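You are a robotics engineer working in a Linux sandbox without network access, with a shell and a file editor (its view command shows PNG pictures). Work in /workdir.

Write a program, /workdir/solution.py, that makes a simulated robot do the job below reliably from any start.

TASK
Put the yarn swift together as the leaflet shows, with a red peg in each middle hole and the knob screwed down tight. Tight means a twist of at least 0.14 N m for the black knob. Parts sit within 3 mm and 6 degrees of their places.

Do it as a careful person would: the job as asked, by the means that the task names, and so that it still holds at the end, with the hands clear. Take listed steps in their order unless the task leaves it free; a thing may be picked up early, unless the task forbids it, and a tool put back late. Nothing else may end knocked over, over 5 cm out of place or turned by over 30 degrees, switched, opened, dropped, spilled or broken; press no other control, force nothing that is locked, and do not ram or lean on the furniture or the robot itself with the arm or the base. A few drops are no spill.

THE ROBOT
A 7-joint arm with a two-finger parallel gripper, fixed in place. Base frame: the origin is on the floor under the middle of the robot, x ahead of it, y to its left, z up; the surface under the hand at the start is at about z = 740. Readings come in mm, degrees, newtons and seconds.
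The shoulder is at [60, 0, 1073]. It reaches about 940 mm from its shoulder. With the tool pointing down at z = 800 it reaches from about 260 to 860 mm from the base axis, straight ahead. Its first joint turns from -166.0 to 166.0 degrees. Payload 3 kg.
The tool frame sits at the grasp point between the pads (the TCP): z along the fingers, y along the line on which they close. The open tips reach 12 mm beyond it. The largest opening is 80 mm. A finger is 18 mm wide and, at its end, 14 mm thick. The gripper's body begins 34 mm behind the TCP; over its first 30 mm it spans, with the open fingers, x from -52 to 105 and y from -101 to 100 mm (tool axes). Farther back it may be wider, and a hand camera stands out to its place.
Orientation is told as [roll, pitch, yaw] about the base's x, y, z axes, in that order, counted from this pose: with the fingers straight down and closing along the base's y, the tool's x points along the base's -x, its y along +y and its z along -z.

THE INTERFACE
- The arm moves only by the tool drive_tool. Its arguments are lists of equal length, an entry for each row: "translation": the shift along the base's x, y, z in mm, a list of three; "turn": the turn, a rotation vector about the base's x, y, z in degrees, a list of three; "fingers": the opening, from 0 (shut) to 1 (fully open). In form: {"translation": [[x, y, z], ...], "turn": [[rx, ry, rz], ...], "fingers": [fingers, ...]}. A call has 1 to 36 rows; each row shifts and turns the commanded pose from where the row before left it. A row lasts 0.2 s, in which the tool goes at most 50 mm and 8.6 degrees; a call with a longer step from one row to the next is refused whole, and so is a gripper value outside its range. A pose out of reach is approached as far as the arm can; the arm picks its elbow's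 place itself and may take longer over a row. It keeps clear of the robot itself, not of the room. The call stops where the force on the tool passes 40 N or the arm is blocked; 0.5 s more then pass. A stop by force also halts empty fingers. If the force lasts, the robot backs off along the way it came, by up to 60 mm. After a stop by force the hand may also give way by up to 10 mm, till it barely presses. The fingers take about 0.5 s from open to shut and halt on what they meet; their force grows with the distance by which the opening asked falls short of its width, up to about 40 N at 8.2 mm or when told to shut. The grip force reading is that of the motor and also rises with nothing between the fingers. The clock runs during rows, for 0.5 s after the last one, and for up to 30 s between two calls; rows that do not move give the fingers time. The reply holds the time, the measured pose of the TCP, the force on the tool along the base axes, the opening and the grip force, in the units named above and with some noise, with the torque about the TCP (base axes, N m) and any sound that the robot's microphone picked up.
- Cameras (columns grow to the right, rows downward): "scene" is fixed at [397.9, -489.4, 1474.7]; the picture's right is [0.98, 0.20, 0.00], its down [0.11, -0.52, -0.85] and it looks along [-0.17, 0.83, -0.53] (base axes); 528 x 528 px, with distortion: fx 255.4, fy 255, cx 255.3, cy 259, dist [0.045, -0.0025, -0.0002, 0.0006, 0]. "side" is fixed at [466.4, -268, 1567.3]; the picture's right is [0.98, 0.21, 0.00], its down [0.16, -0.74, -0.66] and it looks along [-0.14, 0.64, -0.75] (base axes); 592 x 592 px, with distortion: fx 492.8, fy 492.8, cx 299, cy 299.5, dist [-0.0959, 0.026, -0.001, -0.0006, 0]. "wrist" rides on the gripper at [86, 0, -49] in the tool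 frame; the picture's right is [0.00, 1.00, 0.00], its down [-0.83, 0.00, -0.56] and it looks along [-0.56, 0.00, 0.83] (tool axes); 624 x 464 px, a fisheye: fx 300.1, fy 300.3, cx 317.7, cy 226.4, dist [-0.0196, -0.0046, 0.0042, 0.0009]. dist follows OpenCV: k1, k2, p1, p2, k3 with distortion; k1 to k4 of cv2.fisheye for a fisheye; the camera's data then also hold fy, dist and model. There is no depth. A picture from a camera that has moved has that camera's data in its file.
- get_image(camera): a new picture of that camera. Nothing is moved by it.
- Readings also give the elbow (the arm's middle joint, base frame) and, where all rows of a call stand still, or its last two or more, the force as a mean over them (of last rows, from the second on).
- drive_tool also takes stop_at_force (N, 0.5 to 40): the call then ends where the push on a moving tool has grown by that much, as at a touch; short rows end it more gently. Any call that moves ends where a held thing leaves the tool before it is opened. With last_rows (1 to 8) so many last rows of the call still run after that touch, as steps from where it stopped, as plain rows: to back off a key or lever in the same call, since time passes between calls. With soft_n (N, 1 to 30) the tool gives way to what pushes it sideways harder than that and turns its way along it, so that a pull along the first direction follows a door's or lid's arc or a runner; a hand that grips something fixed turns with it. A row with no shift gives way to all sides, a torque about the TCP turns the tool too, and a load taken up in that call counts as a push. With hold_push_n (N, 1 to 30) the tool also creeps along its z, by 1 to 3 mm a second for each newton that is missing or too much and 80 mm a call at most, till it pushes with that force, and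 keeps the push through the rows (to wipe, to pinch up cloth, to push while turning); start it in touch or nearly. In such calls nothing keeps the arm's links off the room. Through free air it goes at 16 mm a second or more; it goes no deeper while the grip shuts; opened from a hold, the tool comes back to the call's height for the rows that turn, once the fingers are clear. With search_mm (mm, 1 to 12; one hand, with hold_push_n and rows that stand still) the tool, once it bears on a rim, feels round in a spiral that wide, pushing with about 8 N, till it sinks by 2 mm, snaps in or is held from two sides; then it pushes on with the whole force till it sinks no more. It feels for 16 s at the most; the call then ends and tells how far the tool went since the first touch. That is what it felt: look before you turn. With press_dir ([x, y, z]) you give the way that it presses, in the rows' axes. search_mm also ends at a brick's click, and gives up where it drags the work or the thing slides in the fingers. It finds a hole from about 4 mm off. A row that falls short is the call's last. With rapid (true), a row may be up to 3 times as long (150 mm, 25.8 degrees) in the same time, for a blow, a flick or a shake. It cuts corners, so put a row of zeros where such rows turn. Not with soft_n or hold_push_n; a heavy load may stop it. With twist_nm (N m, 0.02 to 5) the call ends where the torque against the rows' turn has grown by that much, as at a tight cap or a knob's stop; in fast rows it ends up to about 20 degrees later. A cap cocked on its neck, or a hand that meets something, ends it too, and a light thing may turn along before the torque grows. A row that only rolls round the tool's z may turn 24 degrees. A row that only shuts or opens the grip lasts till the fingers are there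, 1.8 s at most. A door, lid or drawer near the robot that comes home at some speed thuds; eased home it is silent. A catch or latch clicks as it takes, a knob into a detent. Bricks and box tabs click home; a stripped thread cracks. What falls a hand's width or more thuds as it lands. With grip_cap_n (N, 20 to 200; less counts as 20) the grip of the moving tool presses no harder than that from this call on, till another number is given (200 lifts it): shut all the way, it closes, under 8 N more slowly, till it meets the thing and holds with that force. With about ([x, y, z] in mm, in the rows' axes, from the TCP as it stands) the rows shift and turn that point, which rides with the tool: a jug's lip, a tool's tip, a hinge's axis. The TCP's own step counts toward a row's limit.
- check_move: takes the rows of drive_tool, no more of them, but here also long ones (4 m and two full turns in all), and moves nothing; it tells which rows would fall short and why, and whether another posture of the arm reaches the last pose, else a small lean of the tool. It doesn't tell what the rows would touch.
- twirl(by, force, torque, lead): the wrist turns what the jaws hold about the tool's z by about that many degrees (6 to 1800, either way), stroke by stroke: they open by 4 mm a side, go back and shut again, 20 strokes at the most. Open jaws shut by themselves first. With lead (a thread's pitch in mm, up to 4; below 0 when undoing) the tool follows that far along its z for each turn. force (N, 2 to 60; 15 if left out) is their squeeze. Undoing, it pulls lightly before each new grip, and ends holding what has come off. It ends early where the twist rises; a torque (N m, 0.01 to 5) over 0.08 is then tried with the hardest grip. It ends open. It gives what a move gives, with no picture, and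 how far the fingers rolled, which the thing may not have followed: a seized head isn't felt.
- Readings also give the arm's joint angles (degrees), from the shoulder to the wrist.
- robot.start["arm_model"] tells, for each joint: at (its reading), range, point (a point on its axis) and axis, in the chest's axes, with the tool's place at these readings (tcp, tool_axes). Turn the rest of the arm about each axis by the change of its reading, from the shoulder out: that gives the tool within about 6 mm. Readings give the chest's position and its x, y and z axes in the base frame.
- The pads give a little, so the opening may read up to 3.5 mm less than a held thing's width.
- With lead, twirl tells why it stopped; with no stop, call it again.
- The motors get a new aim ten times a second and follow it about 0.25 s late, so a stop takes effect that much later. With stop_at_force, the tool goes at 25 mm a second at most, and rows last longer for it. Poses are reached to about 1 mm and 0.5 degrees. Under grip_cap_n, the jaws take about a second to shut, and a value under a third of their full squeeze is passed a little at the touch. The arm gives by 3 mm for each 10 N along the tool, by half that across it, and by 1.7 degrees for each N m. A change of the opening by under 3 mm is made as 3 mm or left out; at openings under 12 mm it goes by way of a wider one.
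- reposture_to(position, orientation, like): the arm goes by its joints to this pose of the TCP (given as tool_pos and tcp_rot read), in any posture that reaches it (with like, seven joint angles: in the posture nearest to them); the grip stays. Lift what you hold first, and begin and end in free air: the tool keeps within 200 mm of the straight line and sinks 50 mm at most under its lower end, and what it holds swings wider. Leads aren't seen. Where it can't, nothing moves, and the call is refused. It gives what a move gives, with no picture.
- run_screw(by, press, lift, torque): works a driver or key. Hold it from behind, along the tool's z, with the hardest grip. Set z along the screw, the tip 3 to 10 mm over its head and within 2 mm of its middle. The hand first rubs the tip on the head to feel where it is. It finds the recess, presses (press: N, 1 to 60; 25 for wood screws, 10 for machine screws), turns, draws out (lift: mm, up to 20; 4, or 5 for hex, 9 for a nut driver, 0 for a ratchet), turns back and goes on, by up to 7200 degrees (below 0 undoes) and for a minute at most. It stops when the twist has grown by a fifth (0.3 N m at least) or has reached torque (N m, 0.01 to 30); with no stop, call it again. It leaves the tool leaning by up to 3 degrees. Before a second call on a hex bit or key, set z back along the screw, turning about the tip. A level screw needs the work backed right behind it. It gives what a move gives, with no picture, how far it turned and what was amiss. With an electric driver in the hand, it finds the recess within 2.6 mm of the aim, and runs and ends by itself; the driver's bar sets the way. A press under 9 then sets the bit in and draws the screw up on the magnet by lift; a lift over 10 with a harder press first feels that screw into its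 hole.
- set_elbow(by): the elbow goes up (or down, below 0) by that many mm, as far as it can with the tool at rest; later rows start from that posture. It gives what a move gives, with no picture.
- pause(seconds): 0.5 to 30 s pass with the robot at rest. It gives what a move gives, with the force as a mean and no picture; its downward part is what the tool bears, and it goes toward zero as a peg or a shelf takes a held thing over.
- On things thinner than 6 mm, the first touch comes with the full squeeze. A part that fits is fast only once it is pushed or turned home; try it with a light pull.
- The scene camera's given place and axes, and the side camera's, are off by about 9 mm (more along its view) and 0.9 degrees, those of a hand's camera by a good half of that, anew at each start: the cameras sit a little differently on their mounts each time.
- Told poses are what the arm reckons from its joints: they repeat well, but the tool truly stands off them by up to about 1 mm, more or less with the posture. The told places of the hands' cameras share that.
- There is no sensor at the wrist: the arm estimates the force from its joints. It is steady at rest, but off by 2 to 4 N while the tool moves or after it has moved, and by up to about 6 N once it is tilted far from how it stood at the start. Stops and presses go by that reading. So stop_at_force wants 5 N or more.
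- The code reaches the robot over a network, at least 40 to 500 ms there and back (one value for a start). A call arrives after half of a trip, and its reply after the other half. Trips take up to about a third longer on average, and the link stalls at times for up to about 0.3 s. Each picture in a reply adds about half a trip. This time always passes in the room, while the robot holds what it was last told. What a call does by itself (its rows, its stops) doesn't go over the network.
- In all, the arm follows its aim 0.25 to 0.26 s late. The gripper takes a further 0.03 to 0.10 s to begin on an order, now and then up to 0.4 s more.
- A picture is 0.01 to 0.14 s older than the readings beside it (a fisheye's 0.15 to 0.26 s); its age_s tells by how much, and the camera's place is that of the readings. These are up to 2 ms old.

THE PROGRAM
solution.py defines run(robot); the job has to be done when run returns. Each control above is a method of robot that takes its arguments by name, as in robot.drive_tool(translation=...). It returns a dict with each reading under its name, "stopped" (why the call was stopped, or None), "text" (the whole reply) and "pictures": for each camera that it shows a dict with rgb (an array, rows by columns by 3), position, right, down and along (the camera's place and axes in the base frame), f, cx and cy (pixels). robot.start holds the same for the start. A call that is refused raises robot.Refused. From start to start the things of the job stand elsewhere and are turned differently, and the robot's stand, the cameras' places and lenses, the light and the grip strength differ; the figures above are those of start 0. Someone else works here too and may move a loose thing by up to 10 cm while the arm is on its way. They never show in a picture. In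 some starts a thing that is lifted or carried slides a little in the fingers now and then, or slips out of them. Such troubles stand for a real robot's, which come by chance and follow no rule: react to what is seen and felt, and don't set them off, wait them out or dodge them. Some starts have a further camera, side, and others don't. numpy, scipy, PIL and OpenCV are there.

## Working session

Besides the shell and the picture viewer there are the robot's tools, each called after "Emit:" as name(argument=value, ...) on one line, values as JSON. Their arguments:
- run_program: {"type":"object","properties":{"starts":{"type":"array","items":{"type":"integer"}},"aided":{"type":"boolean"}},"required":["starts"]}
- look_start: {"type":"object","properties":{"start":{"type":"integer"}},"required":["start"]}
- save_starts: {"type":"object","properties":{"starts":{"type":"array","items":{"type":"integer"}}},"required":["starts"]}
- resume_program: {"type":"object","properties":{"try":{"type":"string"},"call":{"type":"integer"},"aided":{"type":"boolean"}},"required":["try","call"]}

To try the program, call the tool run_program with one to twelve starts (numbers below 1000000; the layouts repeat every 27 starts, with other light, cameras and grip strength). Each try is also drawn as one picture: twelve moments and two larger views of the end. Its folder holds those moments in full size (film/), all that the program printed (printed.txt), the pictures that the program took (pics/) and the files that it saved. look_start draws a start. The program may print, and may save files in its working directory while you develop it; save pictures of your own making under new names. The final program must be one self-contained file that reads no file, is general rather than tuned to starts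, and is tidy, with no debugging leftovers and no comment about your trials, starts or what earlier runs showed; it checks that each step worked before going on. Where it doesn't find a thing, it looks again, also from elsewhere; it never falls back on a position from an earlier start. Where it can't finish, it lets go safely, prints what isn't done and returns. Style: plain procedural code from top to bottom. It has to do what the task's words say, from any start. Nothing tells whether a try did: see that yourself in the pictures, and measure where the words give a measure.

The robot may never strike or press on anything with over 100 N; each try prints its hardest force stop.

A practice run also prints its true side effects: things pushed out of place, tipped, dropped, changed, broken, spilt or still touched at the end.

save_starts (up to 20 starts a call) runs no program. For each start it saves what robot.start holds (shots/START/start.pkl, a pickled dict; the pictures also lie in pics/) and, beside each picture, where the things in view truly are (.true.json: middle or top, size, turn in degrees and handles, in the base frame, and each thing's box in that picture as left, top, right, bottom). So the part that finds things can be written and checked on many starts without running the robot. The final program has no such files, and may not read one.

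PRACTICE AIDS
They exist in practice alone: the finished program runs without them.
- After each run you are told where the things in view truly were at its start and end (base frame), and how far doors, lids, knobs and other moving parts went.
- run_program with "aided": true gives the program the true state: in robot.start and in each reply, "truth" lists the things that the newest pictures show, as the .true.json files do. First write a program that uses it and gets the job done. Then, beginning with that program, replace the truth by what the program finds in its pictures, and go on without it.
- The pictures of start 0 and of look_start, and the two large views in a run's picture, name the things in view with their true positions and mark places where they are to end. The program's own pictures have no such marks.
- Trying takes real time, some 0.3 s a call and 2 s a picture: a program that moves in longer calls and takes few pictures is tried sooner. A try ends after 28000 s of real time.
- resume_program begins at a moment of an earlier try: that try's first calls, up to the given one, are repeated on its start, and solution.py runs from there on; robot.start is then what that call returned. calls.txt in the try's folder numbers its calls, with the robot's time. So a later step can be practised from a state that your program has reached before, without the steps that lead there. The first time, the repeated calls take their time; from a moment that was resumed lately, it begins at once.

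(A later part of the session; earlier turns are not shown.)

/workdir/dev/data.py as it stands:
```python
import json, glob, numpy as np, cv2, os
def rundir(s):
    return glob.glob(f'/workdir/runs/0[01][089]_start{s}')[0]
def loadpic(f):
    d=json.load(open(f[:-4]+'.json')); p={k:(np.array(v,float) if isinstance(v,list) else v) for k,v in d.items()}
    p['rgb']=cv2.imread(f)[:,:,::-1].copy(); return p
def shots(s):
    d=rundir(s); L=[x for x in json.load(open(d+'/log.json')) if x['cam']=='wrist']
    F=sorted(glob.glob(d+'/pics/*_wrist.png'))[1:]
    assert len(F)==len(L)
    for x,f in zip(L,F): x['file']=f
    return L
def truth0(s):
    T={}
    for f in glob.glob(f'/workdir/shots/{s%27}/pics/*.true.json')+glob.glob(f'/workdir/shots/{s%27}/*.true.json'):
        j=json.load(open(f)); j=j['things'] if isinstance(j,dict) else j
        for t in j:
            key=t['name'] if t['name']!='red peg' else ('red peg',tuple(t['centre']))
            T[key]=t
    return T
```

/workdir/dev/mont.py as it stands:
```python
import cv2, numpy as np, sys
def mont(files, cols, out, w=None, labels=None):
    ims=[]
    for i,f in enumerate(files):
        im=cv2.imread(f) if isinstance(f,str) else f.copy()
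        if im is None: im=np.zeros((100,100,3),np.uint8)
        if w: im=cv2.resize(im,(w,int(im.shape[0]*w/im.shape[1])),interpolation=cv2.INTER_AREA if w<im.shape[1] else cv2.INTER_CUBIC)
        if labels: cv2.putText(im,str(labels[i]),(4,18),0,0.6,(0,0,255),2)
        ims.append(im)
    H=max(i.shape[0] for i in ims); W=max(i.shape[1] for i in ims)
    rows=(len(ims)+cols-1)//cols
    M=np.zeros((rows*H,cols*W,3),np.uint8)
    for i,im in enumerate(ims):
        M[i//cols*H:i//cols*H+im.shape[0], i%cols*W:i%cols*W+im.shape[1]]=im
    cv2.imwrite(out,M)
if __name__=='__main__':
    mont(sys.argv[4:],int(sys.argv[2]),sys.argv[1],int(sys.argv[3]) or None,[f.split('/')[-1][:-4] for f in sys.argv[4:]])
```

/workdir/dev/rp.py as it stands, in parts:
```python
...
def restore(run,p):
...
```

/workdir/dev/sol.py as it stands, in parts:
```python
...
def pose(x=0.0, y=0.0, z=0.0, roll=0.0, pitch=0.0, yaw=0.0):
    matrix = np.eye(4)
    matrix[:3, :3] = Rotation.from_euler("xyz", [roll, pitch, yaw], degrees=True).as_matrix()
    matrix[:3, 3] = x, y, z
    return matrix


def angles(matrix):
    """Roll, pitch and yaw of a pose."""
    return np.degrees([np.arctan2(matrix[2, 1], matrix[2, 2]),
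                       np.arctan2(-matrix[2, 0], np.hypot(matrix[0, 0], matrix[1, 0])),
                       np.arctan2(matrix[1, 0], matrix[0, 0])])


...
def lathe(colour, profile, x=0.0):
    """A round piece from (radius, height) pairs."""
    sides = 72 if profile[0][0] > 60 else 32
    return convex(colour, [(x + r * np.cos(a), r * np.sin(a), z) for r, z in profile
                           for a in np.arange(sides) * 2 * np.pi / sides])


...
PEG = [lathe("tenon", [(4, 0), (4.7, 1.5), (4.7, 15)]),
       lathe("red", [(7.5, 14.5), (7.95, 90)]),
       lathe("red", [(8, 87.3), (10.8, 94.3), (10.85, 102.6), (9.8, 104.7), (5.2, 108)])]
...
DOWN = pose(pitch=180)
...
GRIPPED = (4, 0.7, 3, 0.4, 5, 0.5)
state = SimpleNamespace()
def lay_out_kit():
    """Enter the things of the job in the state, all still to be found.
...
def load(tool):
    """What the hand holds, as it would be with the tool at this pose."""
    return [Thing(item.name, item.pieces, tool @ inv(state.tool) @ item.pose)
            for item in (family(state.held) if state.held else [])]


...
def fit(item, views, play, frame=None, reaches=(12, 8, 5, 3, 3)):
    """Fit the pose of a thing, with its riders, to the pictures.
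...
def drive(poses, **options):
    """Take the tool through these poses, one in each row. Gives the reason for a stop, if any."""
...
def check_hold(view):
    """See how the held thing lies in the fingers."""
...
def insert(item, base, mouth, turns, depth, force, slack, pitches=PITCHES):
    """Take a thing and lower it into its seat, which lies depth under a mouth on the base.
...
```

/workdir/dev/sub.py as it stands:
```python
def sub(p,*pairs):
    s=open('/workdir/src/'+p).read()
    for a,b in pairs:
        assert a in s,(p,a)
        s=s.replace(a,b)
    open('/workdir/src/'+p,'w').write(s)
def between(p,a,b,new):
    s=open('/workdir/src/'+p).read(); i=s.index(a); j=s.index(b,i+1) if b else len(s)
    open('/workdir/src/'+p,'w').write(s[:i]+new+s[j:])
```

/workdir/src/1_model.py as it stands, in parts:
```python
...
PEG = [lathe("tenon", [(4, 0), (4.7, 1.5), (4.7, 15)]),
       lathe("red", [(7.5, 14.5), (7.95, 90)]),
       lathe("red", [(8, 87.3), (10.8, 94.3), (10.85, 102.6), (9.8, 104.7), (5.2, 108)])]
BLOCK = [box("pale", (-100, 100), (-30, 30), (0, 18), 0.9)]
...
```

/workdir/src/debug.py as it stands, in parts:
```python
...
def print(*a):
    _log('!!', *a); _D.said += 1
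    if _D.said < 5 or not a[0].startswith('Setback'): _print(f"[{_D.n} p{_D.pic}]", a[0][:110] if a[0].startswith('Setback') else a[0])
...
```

View /workdir/view/a.png

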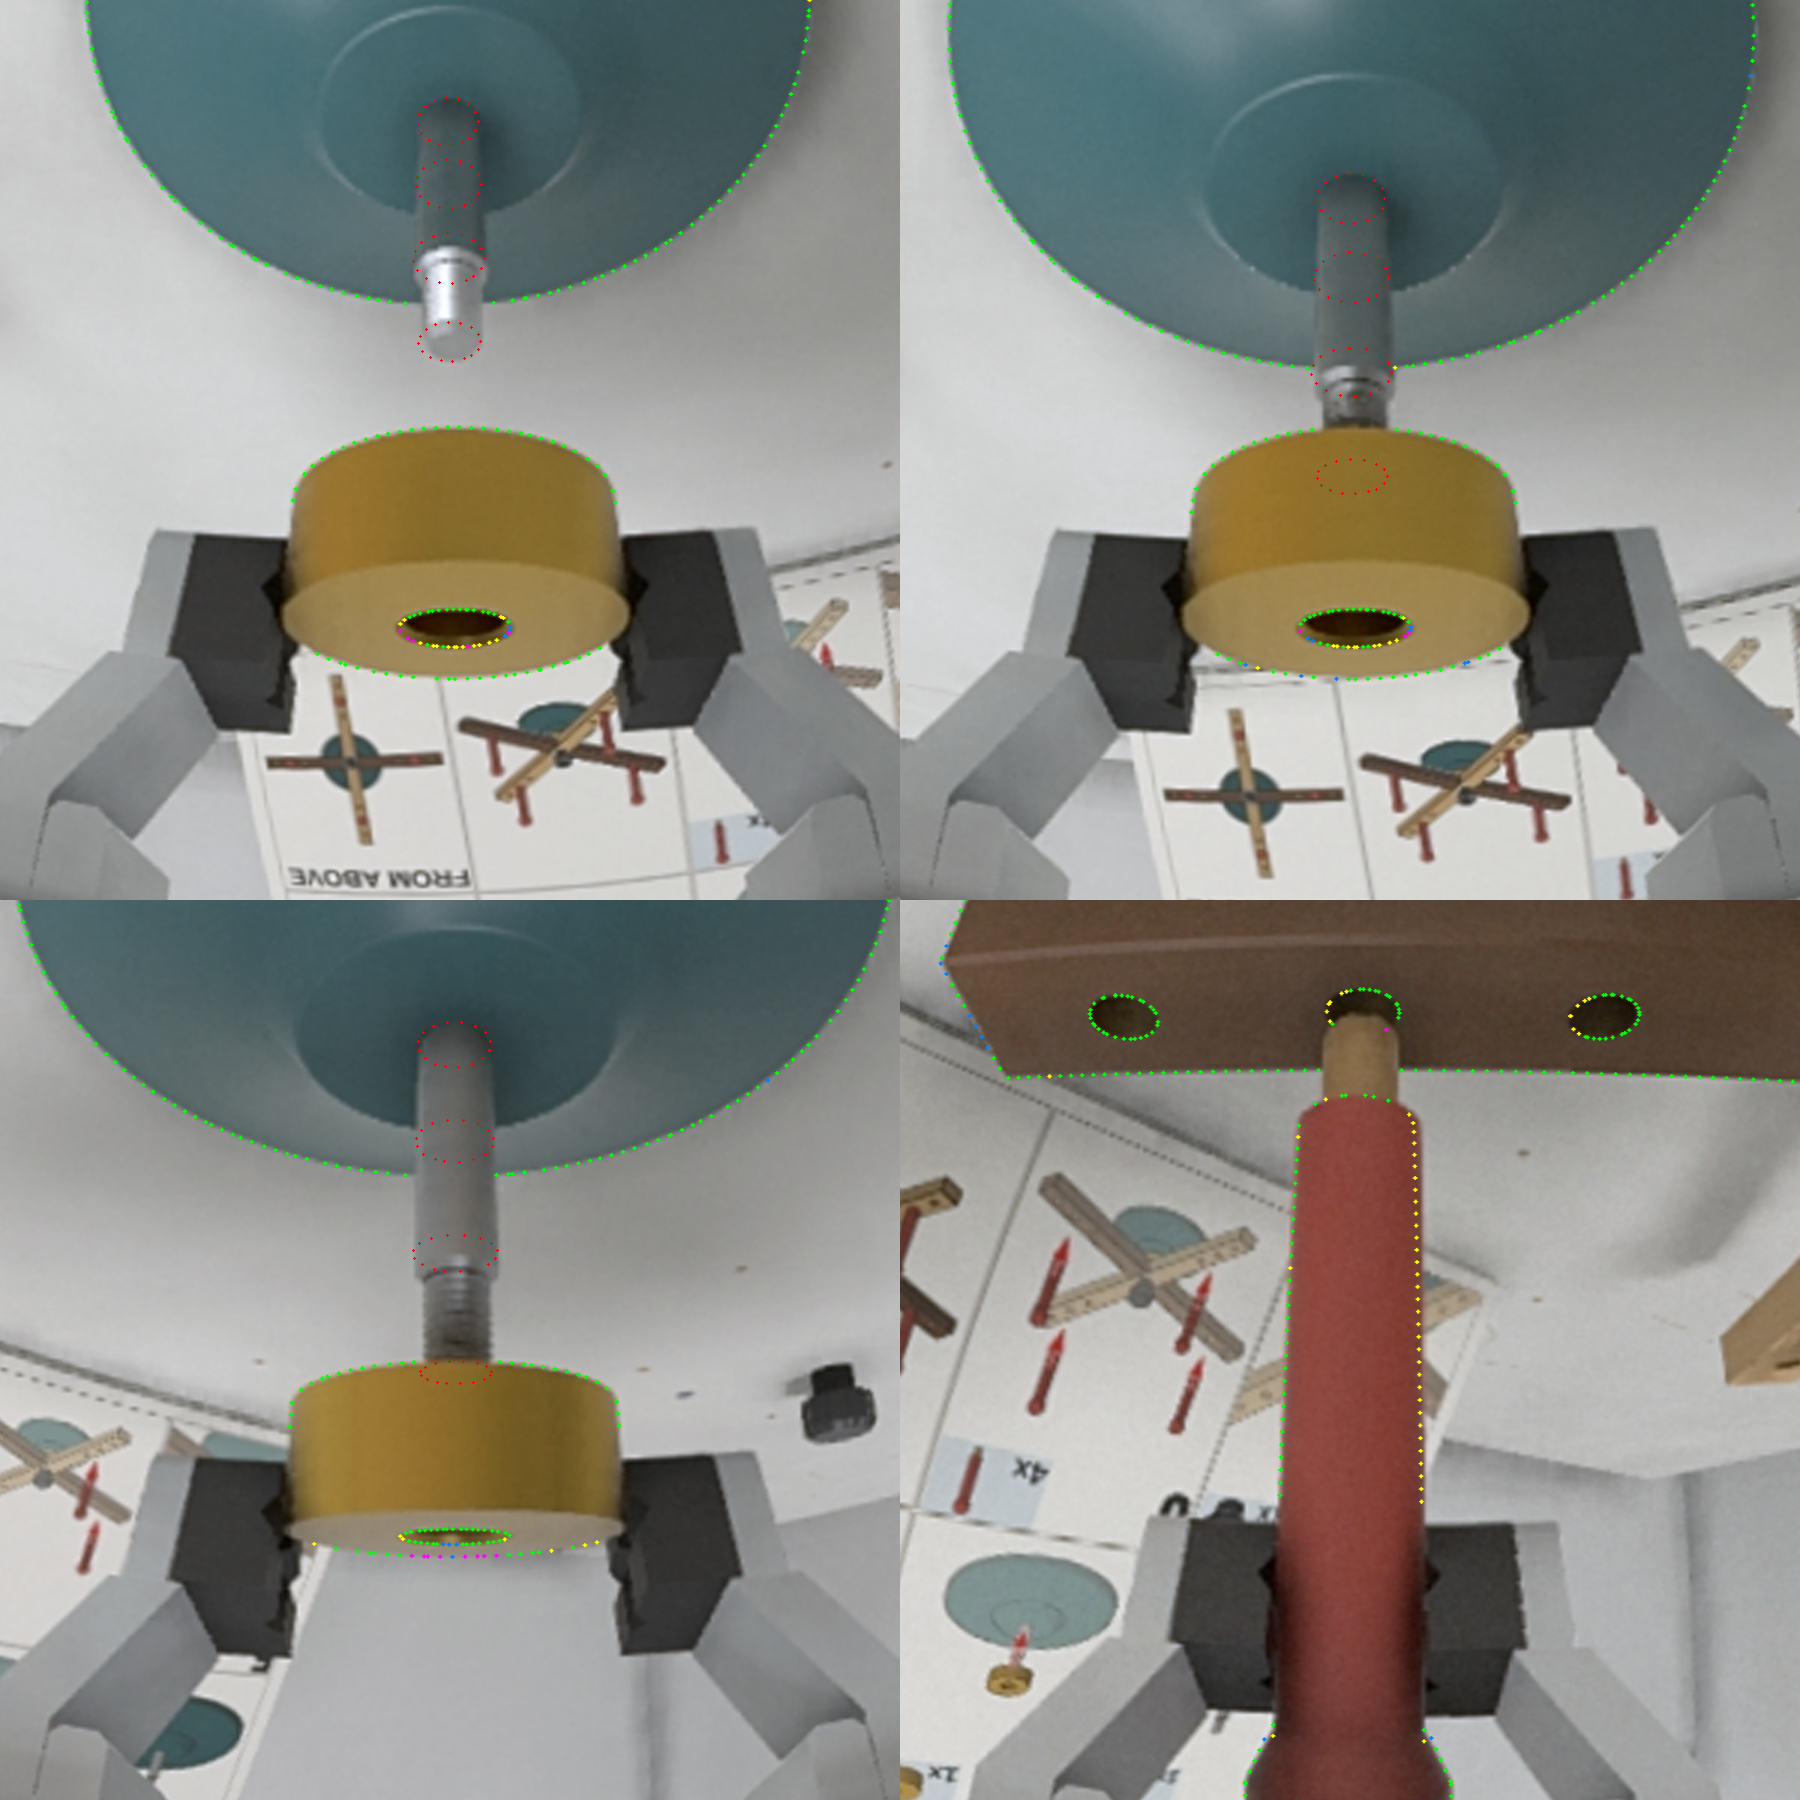

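```bash
cd /workdir && cat > dev/ins <<'E'
#!/usr/bin/env python3
"""dev/ins prefixes: first insertion tries: planned pitch, fitted in-hand pose, relative error along camera side (u) and across (v)"""
import sys,glob,re,numpy as np,collections
R=collections.defaultdict(list)
for pre in sys.argv[1:]:
  for d in glob.glob('/workdir/runs/'+pre+'*'):
    item=None
    for l in open(d+'/log.txt'):
        m=re.search(r'== insert (.*?) $',l.rstrip('\n'))
        if m: item=m[1]; H=[];B=[];plan=None;placing=False;first=True
        if not item: continue
        m=re.search(r'plan_grip .*\((-?\d+), (\d+), (-?\d+)\)',l)
        if m and not placing: plan=int(m[3])
        if 'best_turn' in l: placing=True
        m=re.search(r'> drive.*?\] \[(.*?)\] F',l)
        if m: yaw=np.radians(float(m[1].split(',')[2]))
        if not placing: continue
        m=re.search(r'fit (.*) 1 (held)? q ([\d.]+) \[(.*?)\] err \[(.*?)\] tilt (\d+)',l)
        if m:
            e=np.array([float(x) for x in m[5].split()])
            if m[2]: H.append((e,[float(x) for x in m[4].split()],int(m[6]))); B.append(None)
            elif B: B[-1]=e
        m=re.search(r'feel (\w+) \[(.*?)\]',l)
        if m and H and B[-1] is not None and plan is not None:
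            rel=np.mean([h[0]-b for h,b in zip(H,B) if b is not None],0)
            u=-(rel[0]*np.cos(yaw)+rel[1]*np.sin(yaw)); v=-rel[0]*np.sin(yaw)+rel[1]*np.cos(yaw)
            R[item.rstrip(' 1234'),plan].append((u,v,rel[2],H[-1][1][4]+plan,H[-1][2],m[1]=='True' and float(m[2].split()[2])<-6.5)); item=None
np.set_printoptions(precision=1,suppress=True)
for k in sorted(R):
    a=np.array(R[k],float); print(k,len(a),'mean u v z dpitch',a[:,:4].mean(0),'sd',a[:,:4].std(0),'tilt',a[:,4].mean().round(1),'missed',int(a[:,5].sum()))
E
chmod +x dev/ins; dev/ins 014 015 018
```

```text
('collar', -10) 2 mean u v z dpitch [ 0.2  0.3  0.5 -0.5] sd [0.3 0.  0.1 0.1] tilt 0.0 missed 1
('collar', 0) 21 mean u v z dpitch [ 0.   0.   0.1 -0.6] sd [0.3 0.3 0.2 0.3] tilt 0.7 missed 0
('dark arm', 0) 21 mean u v z dpitch [-0.4  0.3  0.6 -0.6] sd [0.7 0.5 0.3 2. ] tilt 0.1 missed 0
('dark arm', 10) 1 mean u v z dpitch [-0.3 -0.2  0.5  0.2] sd [0. 0. 0. 0.] tilt 0.0 missed 0
('knob', 0) 22 mean u v z dpitch [-0.2  0.3  0.   0.4] sd [0.3 0.5 0.2 0.6] tilt 0.7 missed 0
('pale arm', 0) 22 mean u v z dpitch [-0.2  0.1  0.3 -0.5] sd [0.4 0.4 0.2 1.4] tilt 0.0 missed 1
('peg', -30) 2 mean u v z dpitch [-1.1  0.3  0.1 -1.7] sd [0.3 0.1 0.1 0.4] tilt 1.0 missed 2
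('peg', -20) 4 mean u v z dpitch [ 0.4 -0.1  0.7 -0.8] sd [0.6 0.4 0.6 0.1] tilt 1.0 missed 0
('peg', -10) 7 mean u v z dpitch [ 0.2  0.2  0.4 -0.8] sd [0.4 0.3 0.5 0.2] tilt 1.0 missed 0
('peg', 0) 73 mean u v z dpitch [ 0.2  0.1  0.4 -0.7] sd [0.5 0.3 0.6 0.3] tilt 0.8 missed 2
```

```bash
cd /workdir && cat > /tmp/c.py <<'E'
from rp import *
import re
S=[]
for d in sorted(glob.glob('runs/01[458]_*')):
    run=d.split('/')[-1]; item=None
    for l in open(d+'/log.txt'):
        m=re.search(r'== insert (.*?) $',l.rstrip('\n'))
        if m: item=m[1]; plan=None; placing=False
        if not item or not item.startswith('peg'): continue
        m=re.search(r'plan_grip .*\((-?\d+), (\d+), (-?\d+)\)',l)
        if m and not placing: plan=int(m[3])
        if 'best_turn' in l: placing=True
        m=re.search(r' p(\d+) .*fit (.*) 1 held q ([\d.]+) \[(.*?)\]',l)
        if m and placing and plan is not None:
            S.append((run,int(m[1]),plan)); item=None
D=[]
for run,p,plan in S:
    v=restore(run,p); check_hold(v)
    loc=inv(state.tool@DOWN)@state.held.pose
    g=inv(loc)[:3,3]
    if abs(g[2]-79)>1.5: continue
    D.append((run,p,plan,v.__dict__|{'load':[]},state.mount,state.tool,loc))
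pickle.dump(D,open('/tmp/pegs.pkl','wb')); print(len(S),len(D))
E
dev/py /tmp/c.py; cat > /tmp/d.py <<'E'
from rp import *
D=pickle.load(open('/tmp/pegs.pkl','rb'))
def trial(name,pieces):
    R={}
    for run,p,plan,vd,mount,tool,loc in D:
        lay_out_kit(); k=state.pegs[0]; k.pieces=pieces; k.base=None; state.held=k; state.mount=mount; state.tool=tool; k.pose=tool@DOWN@loc
        v=SimpleNamespace(**vd); q=fit(k,[v],GRIPPED,tool,(5,3,3,3))
        l=inv(tool@DOWN)@k.pose; g=inv(l)[:3,3]
        nom=pose(pitch=-plan)@pose(z=-79); tip=(inv(nom)@l)[:3,3]
        R.setdefault(plan,[]).append((angles(l)[1]+plan,g[0],g[2]-79,tip[0],q))
    print(name)
    for k in sorted(R): a=np.array(R[k]); print('  ',k,len(a),'dpitch gx gz tipx q',a.mean(0),a.std(0)[:4])
def peg(r0=7.5,r1=7.95,zs=14.5,dz=0,rh=0):
    return [PEG[0],lathe("red",[(r0,zs),(r1,90)]),lathe("red",[(8,87.3+dz),(10.8+rh,94.3+dz),(10.85+rh,102.6+dz),(9.8+rh,104.7+dz),(5.2,108+dz)])]
if __name__=='__main__':
    trial('now',peg()); trial('r0 7.4',peg(r0=7.4)); trial('r1 8.05',peg(r1=8.05)); trial('zs 15',peg(zs=15)); trial('rh',peg(rh=0.1)); trial('dz',peg(dz=0.5))
E
dev/py /tmp/d.py
```

```text
86 76
now
   -30 2 dpitch gx gz tipx q [-1.56 -0.65 -0.42  2.78  0.87] [0.3  0.1  0.23 0.3 ]
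   -20 4 dpitch gx gz tipx q [-0.66  0.23 -0.75  0.67  0.89] [0.24 0.84 0.51 0.64]
   -10 6 dpitch gx gz tipx q [-0.82  0.34 -0.64  0.79  0.89] [0.17 0.98 0.5  1.11]
   0 64 dpitch gx gz tipx q [-0.65  0.31 -0.34  0.58  0.89] [0.32 0.61 0.47 0.55]
r0 7.4
   -30 2 dpitch gx gz tipx q [-1.55 -0.61 -0.39  2.73  0.78] [0.37 0.14 0.21 0.36]
   -20 4 dpitch gx gz tipx q [-0.74  0.58 -0.94  0.43  0.87] [0.25 0.88 0.73 0.68]
   -10 6 dpitch gx gz tipx q [-0.75  0.35 -0.62  0.68  0.87] [0.18 1.01 0.55 1.15]
   0 64 dpitch gx gz tipx q [-0.57  0.34 -0.34  0.45  0.89] [0.32 0.64 0.49 0.55]
r1 8.05
   -30 2 dpitch gx gz tipx q [-1.5  -0.68 -0.43  2.73  0.88] [0.3  0.13 0.22 0.28]
   -20 4 dpitch gx gz tipx q [-0.6   0.11 -0.7   0.72  0.89] [0.29 0.85 0.45 0.59]
   -10 6 dpitch gx gz tipx q [-0.81  0.31 -0.61  0.79  0.89] [0.2  0.98 0.48 1.17]
   0 64 dpitch gx gz tipx q [-0.63  0.27 -0.31  0.6   0.89] [0.31 0.57 0.45 0.54]
zs 15
   -30 2 dpitch gx gz tipx q [-0.92 -0.52 -0.45  1.78  0.9 ] [0.29 0.16 0.21 0.24]
   -20 4 dpitch gx gz tipx q [-0.25  0.39 -0.79 -0.05  0.89] [0.27 0.78 0.54 0.6 ]
   -10 6 dpitch gx gz tipx q [-0.5   0.49 -0.68  0.2   0.89] [0.19 0.95 0.48 1.08]
   0 64 dpitch gx gz tipx q [-0.4   0.38 -0.34  0.16  0.89] [0.31 0.59 0.47 0.54]
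rh
   -30 2 dpitch gx gz tipx q [-0.74 -1.15 -0.6   2.16  0.87] [0.23 0.12 0.25 0.18]
   -20 4 dpitch gx gz tipx q [-0.29  0.01 -0.89  0.38  0.88] [0.12 0.77 0.61 0.6 ]
   -10 6 dpitch gx gz tipx q [-0.35 -0.34 -0.42  0.81  0.89] [0.2  0.96 0.47 1.17]
   0 64 dpitch gx gz tipx q [-0.27 -0.23 -0.13  0.6   0.89] [0.31 0.64 0.5  0.56]
dz
   -30 2 dpitch gx gz tipx q [-2.13 -0.81  0.12  3.75  0.8 ] [0.42 0.1  0.2  0.48]
   -20 4 dpitch gx gz tipx q [-1.35  0.61 -0.51  1.24  0.87] [0.38 0.85 0.7  0.57]
   -10 6 dpitch gx gz tipx q [-1.19  0.38 -0.22  1.26  0.88] [0.18 0.92 0.49 1.11]
   0 64 dpitch gx gz tipx q [-0.9   0.25  0.13  0.99  0.89] [0.33 0.65 0.5  0.57]
```

```bash
cd /workdir && cat > /tmp/d2.py <<'E'
import sys; sys.path.insert(0,'/tmp')
from d import *
trial('zs15 dz-.4',peg(zs=15,dz=-0.4)); trial('zs15 dz-.3 rh.05',peg(zs=15,dz=-0.3,rh=0.05)); trial('zs15 dz-.5 r .55 8',peg(zs=15,dz=-0.5,r0=7.55,r1=8,rh=0.05)); trial('zs15 dz-.3 r .6 8',peg(zs=15,dz=-0.3,r0=7.6,r1=8,rh=0.1))
E
dev/py /tmp/d2.py
```

```text
zs15 dz-.4
   -30 2 dpitch gx gz tipx q [-0.33 -0.41 -0.89  0.86  0.9 ] [0.23 0.11 0.21 0.21]
   -20 4 dpitch gx gz tipx q [ 0.2   0.32 -1.1  -0.59  0.89] [0.33 0.87 0.49 0.64]
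   -10 6 dpitch gx gz tipx q [-0.21  0.51 -1.02 -0.22  0.89] [0.18 0.92 0.46 1.06]
   0 64 dpitch gx gz tipx q [-0.19  0.43 -0.72 -0.17  0.89] [0.32 0.57 0.46 0.54]
zs15 dz-.3 rh.05
   -30 2 dpitch gx gz tipx q [-0.09 -0.68 -0.87  0.8   0.89] [0.1  0.07 0.27 0.06]
   -20 4 dpitch gx gz tipx q [ 0.33  0.11 -1.02 -0.56  0.88] [0.23 0.83 0.48 0.63]
   -10 6 dpitch gx gz tipx q [-0.1   0.3  -0.91 -0.16  0.89] [0.16 0.91 0.44 1.08]
   0 64 dpitch gx gz tipx q [-0.05  0.16 -0.52 -0.08  0.89] [0.31 0.57 0.45 0.53]
zs15 dz-.5 r .55 8
   -30 2 dpitch gx gz tipx q [ 0.12 -0.6  -1.07  0.43  0.89] [0.07 0.11 0.24 0.02]
   -20 4 dpitch gx gz tipx q [ 0.52 -0.03 -1.1  -0.67  0.89] [0.26 0.87 0.37 0.62]
   -10 6 dpitch gx gz tipx q [ 0.03  0.2  -1.01 -0.24  0.89] [0.18 0.99 0.42 1.11]
   0 64 dpitch gx gz tipx q [ 0.02  0.12 -0.68 -0.16  0.89] [0.31 0.55 0.43 0.53]
zs15 dz-.3 r .6 8
   -30 2 dpitch gx gz tipx q [ 0.21 -0.91 -0.95  0.61  0.89] [0.01 0.08 0.28 0.06]
   -20 4 dpitch gx gz tipx q [ 0.57 -0.47 -0.83 -0.31  0.89] [0.27 0.88 0.32 0.64]
   -10 6 dpitch gx gz tipx q [ 0.11 -0.2  -0.7   0.05  0.89] [0.23 0.96 0.4  1.15]
   0 64 dpitch gx gz tipx q [ 0.08 -0.21 -0.36  0.1   0.89] [0.3  0.54 0.44 0.51]
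```

```bash
cd /workdir && cat > /tmp/e.py <<'E'
from sub import *
sub('1_model.py',('''       lathe("red", [(7.5, 14.5), (7.95, 90)]),
       lathe("red", [(8, 87.3), (10.8, 94.3), (10.85, 102.6), (9.8, 104.7), (5.2, 108)])]''','''       lathe("red", [(7.55, 15), (8, 90)]),
       lathe("red", [(8, 87), (10.85, 94), (10.9, 102.3), (9.85, 104.4), (5.2, 107.7)])]'''))
E
dev/py /tmp/e.py; dev/lg 018_start23 78 108 150 | grep -v -E "route|fit foot"; dev/lg 015_start9 75 81 150 | grep held;  dev/lg 018_start6 80 96 150 | grep held
```

```text
[79 p22 131s] fit pale arm 1 q 0.93 [510.86 124.14 740.52 -0. -0.01 -28.95] err [-2.1 -0.9 0.5] tilt 0
[80 p22 132s] > drive 2 [572.0, 91.2, 797.2] [0.3, 0.0, -29.0] F [2.3, -0.1, 0.9] gap 49.8 
[81 p22 136s] > drive 13 9 [572.0, 90.4, 757.9] [-0.2, -0.2, -28.9] F [4.5, -0.2, 0.4] gap 49.8 
[81 p22 136s] feel False [ 0.1 -0.1 -0.4]
[83 p23 137s] fit pale arm 1 q 0.84 [510.89 123.98 740.24 0. -0.02 -28.9 ] err [-2.1 -1. 0.2] tilt 0
[84 p23 139s] > drive 1 [572.0, 90.5, 756.9] [-0.4, 0.3, -28.9] F [3.8, -1.0, 0.3] gap 49.8 
[85 p23 141s] > drive 1 [571.8, 90.5, 756.6] [-0.3, 0.3, -28.9] F [3.5, -1.2, 0.4] gap 29.7 
[86 p23 143s] > drive 6 [571.8, 91.0, 786.9] [-0.4, 0.1, -28.9] F [3.6, -1.9, -1.4] gap 29.7 
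[88 p24 144s] fit pale arm 1 held q 0.64 [-70.04 -0.88 -17.05 0.48 -0.5 -0.15] err [-2.3 -1.6 -0.2] tilt 0
[88 p24 144s] fit pale arm 1 held q 0.64 [-70.05 -0.86 -17.05 0.52 -0.5 -0.15] err [-2.4 -1.6 -0.2] tilt 0
[88 p24 144s] fit pale arm 1 held q 0.59 [-70.92 -0.94 -17.08 0.15 -0.63 -0.16] err [-3.1 -1.1 -0.2] tilt 0
[88 p24 144s] fit pale arm 1 held q 0.58 [-62.54 -1.04 -17.07 -0.09 0.13 -0.38] err [ 4.3 -5.3 -0.2] tilt 0
[88 p24 144s] fit pale arm 1 held q 0.10 [-72.69 0.49 5.04 -0.32 12.4 -0.54] err [-1.9 0. 21.7] tilt 0
[88 p24 144s] fit pale arm 1 held q 0.41 [-68.94 -1.08 -16.79 0.23 -4.31 -1.5 ] err [-2. -1.9 0.1] tilt 0
[88 p24 144s] best_turn 125.28303060513367
[89 p24 153s] > drive 36 [309.9, 530.9, 926.2] [-0.1, 0.5, 115.0] F [0.8, -0.9, -0.4] gap 29.7 
[90 p24 156s] > drive 7 [276.0, 550.6, 862.0] [-0.2, 0.5, 124.9] F [1.8, -0.6, -1.1] gap 29.7 
[92 p25 157s] fit pale arm 1 held q 0.90 [-69.67 -1.04 -21.88 0.07 -3.89 -0.09] err [ 1.9 -1.7 -0.1] tilt 3
[93 p25 159s] > drive 2 [278.5, 552.7, 842.4] [-0.3, 3.9, 125.3] F [1.3, 0.1, -0.7] gap 29.7 
[95 p26 160s] fit pale arm 1 held q 0.92 [-69.25 -1.02 -21.88 0.19 -3.83 -0.07] err [ 0.9 -1.6 0.5] tilt 0
[96 p26 162s] > drive 1 [278.5, 551.4, 842.5] [-0.3, 3.5, 125.3] F [1.3, -0.1, -1.1] gap 29.7 
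[98 p27 163s] fit pale arm 1 held q 0.93 [-69.26 -1.04 -21.89 0.08 -3.84 -0.06] err [ 1.6 -1.6 -0.2] tilt 0
[99 p27 167s] > drive 13 12 [278.8, 551.7, 804.9] [0.0, 4.0, 125.1] F [1.8, 0.6, 2.9] gap 29.7 
[99 p27 167s] feel False [-0.7 -0.2 -1.8]
[99 p27 167s] == leave_seated pale arm 
[100 p27 169s] > drive 1 [278.8, 551.6, 804.9] [0.0, 4.0, 125.2] F [0.8, -1.8, 1.7] gap 34.7 
[101 p27 171s] > drive 4 7 [278.8, 551.5, 800.1] [0.0, 4.0, 125.2] F [1.1, -1.4, 0.7] gap 34.7 
[101 p27 171s] feel False [0. 0.2 1.8]
[102 p27 172s] > drive 1 [278.9, 551.5, 800.2] [0.0, 4.0, 124.8] F [1.4, -1.3, 0.5] gap 49.8 
[104 p28 173s] fit pale arm 1 q 0.84 [320.07 494.14 787.68 -0.91 -0.48 125.09] err [ 1. -2. -0.3] tilt 0
[105 p28 176s] > drive 6 [278.2, 551.2, 860.1] [0.0, 3.9, 124.8] F [1.1, -0.2, 1.6] gap 49.8 
[107 p29 177s] fit dark arm 1 q 0.86 [319.63 493.99 787.66 0.35 0.19 35.16] err [ 0.7 -2. -0.3] tilt 0
[107 p29 177s] fit pale arm 1 q 0.89 [319.29 494.28 787.25 0.15 -0.42 125.08] err [ 0.4 -1.8 -0.8] tilt 0
[107 p29 177s] == insert knob 
[107 p29 177s] == pick knob 
[107 p29 177s] plan_grip knob (np.float64(7.559062923562063), (0, 23, 0), 75) 0.1s
[108 p29 180s] > drive 8 [350.4, 697.6, 824.5] [-0.1, 0.2, 76.2] F [2.4, 0.9, 1.4] gap 52.9 
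[77 p21 133s] fit dark arm 1 held q 0.56 [-35.7 -0.27 -16.15 0.06 0.37 0.1 ] err [ 0.1 -0.2 0.1] tilt 0
[77 p21 133s] fit dark arm 1 held q 0.56 [-35.7 -0.27 -16.15 0.05 0.37 0.1 ] err [ 0.1 -0.2 0.1] tilt 0
[77 p21 133s] fit dark arm 1 held q 0.56 [-36.84 -0.27 -16.07 0.06 0.25 0.11] err [-1. 0. 0.1] tilt 0
[77 p21 133s] fit dark arm 1 held q 0.50 [-30.08 -0.17 -16.61 0.04 0.99 0.24] err [ 5.8 -1.1 -0.4] tilt 0
[77 p21 133s] fit dark arm 1 held q 0.50 [-30.13 -0.19 -16.6 0. 0.98 0.24] err [ 5.7 -1.1 -0.4] tilt 0
[77 p21 133s] fit dark arm 1 held q 0.56 [-35.7 -0.27 -16.15 0.07 0.37 0.1 ] err [ 0.1 -0.2 0.1] tilt 0
[80 p22 136s] fit dark arm 1 held q 0.57 [-35.79 -0.3 -16.17 -0.02 0.36 0.1 ] err [ 0.5 0.2 -0.1] tilt 0
[80 p22 136s] fit dark arm 1 held q 0.57 [-35.79 -0.3 -16.17 -0.03 0.36 0.1 ] err [ 0.5 0.2 -0.1] tilt 0
[80 p22 136s] fit dark arm 1 held q 0.55 [-36.77 -0.27 -16.1 0.06 0.25 0.11] err [-0.4 0.4 -0.1] tilt 0
[80 p22 136s] fit dark arm 1 held q 0.51 [-29.94 -0.18 -16.65 0. 1. 0.24] err [ 6.4 -0.7 -0.6] tilt 0
[80 p22 136s] fit dark arm 1 held q 0.51 [-29.96 -0.22 -16.65 -0.03 1. 0.22] err [ 6.4 -0.7 -0.6] tilt 0
[80 p22 136s] fit dark arm 1 held q 0.51 [-29.97 -0.2 -16.65 0.01 1. 0.23] err [ 6.4 -0.7 -0.6] tilt 0
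[82 p22 122s] fit dark arm 1 held q 0.93 [-35.53 0.18 -16.68 -0.05 0.06 0.25] err [-0.8 -1. -0.4] tilt 0
[86 p23 139s] fit dark arm 1 held q 0.82 [-34.98 0.33 -19.52 0.13 -2.7 -0.01] err [ 0.5 0.1 -0.3] tilt 3
[89 p24 142s] fit dark arm 1 held q 0.82 [-34.44 0.33 -22.05 0.09 -4.9 -0.02] err [ 0. 0.1 -0.3] tilt 2
[92 p25 144s] fit dark arm 1 held q 0.82 [-34.44 0.33 -22.05 0.11 -4.92 -0.01] err [0.4 1. 0.4] tilt 0
```

```bash
cd /workdir && cat > dev/qs <<'E'
#!/usr/bin/env python3
"""dev/qs prefix: lowest best-q per picture and item"""
import sys,glob,re,numpy as np,collections
R=collections.defaultdict(dict)
for d in glob.glob('/workdir/runs/'+sys.argv[1]+'*'):
    for l in open(d+'/log.txt'):
        m=re.search(r' p(\d+) .*fit (.*) (\d) (held)? q ([\d.]+)',l)
        if m:
            D=R[m[2].rstrip(' 1234'),m[3]=='1',m[4] or '']; k=(d.split('start')[-1],int(m[1]),m[2]); D[k]=max(D.get(k,0),float(m[5]))
for k in sorted(R):
    s=sorted(R[k].items(),key=lambda t:t[1]); print(k,len(s),'median',s[len(s)//2][1],' '.join(f'{a[0]}/p{a[1]}:{q}' for a,q in s[:5]))
E
chmod +x dev/qs; dev/qs 018
```

```text
('collar', False, '') 31 median 0.94 5/p6:0.86 18/p6:0.91 5/p34:0.91 11/p6:0.91 11/p12:0.91
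('collar', True, '') 44 median 0.79 12/p14:0.65 23/p12:0.67 23/p13:0.68 18/p14:0.71 4/p8:0.72
('collar', True, 'held') 73 median 0.83 23/p10:0.7 23/p11:0.71 14/p10:0.71 4/p9:0.72 4/p10:0.72
('dark arm', False, '') 33 median 0.93 8/p6:0.75 6/p6:0.77 22/p6:0.89 23/p6:0.89 18/p32:0.92
('dark arm', True, '') 292 median 0.94 12/p28:0.73 23/p14:0.77 12/p63:0.77 12/p62:0.78 23/p20:0.8
('dark arm', True, 'held') 39 median 0.88 4/p22:0.77 4/p21:0.8 12/p27:0.8 6/p23:0.82 6/p24:0.82
('foot', False, '') 48 median 0.96 6/p87:0.88 11/p125:0.88 23/p70:0.91 18/p111:0.92 19/p86:0.92
('foot', True, '') 521 median 0.91 18/p40:0.7 18/p39:0.71 18/p42:0.71 18/p36:0.72 18/p37:0.72
('foot', True, 'held') 24 median 0.88 18/p9:0.75 18/p10:0.77 11/p9:0.87 22/p9:0.88 22/p10:0.88
('knob', False, '') 34 median 0.78 22/p6:0.7 18/p6:0.73 21/p36:0.73 18/p45:0.74 21/p12:0.75
('knob', True, '') 66 median 0.82 22/p34:0 5/p63:0.72 5/p64:0.74 23/p31:0.75 6/p45:0.75
('knob', True, 'held') 50 median 0.88 6/p41:0.82 6/p42:0.82 19/p39:0.84 14/p31:0.84 18/p72:0.85
('leaflet', False, '') 49 median 0.94 23/p6:0.82 23/p4:0.86 5/p45:0.91 11/p12:0.91 5/p12:0.92
('pale arm', False, '') 33 median 0.96 6/p6:0.91 14/p6:0.93 19/p6:0.94 8/p6:0.94 18/p45:0.95
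('pale arm', True, '') 147 median 0.93 18/p66:0.79 11/p37:0.81 23/p23:0.84 23/p28:0.84 19/p33:0.85
('pale arm', True, 'held') 46 median 0.93 23/p24:0.64 22/p29:0.75 12/p32:0.77 14/p23:0.78 4/p27:0.79
('peg', False, '') 44 median 0.86 23/p70:0.78 23/p70:0.81 6/p87:0.81 12/p81:0.81 18/p111:0.82
('peg', True, '') 176 median 0.88 8/p45:0.84 8/p59:0.84 18/p86:0.85 19/p55:0.85 11/p48:0.85
('peg', True, 'held') 237 median 0.89 11/p91:0.79 11/p78:0.8 11/p81:0.8 11/p83:0.8 11/p92:0.8
('peg block', False, '') 49 median 0.96 23/p6:0.91 14/p4:0.91 8/p6:0.92 14/p6:0.92 23/p4:0.93
('peg block', True, '') 88 median 0.96 11/p71:0.92 8/p61:0.92 18/p103:0.93 22/p77:0.93 4/p64:0.93
```

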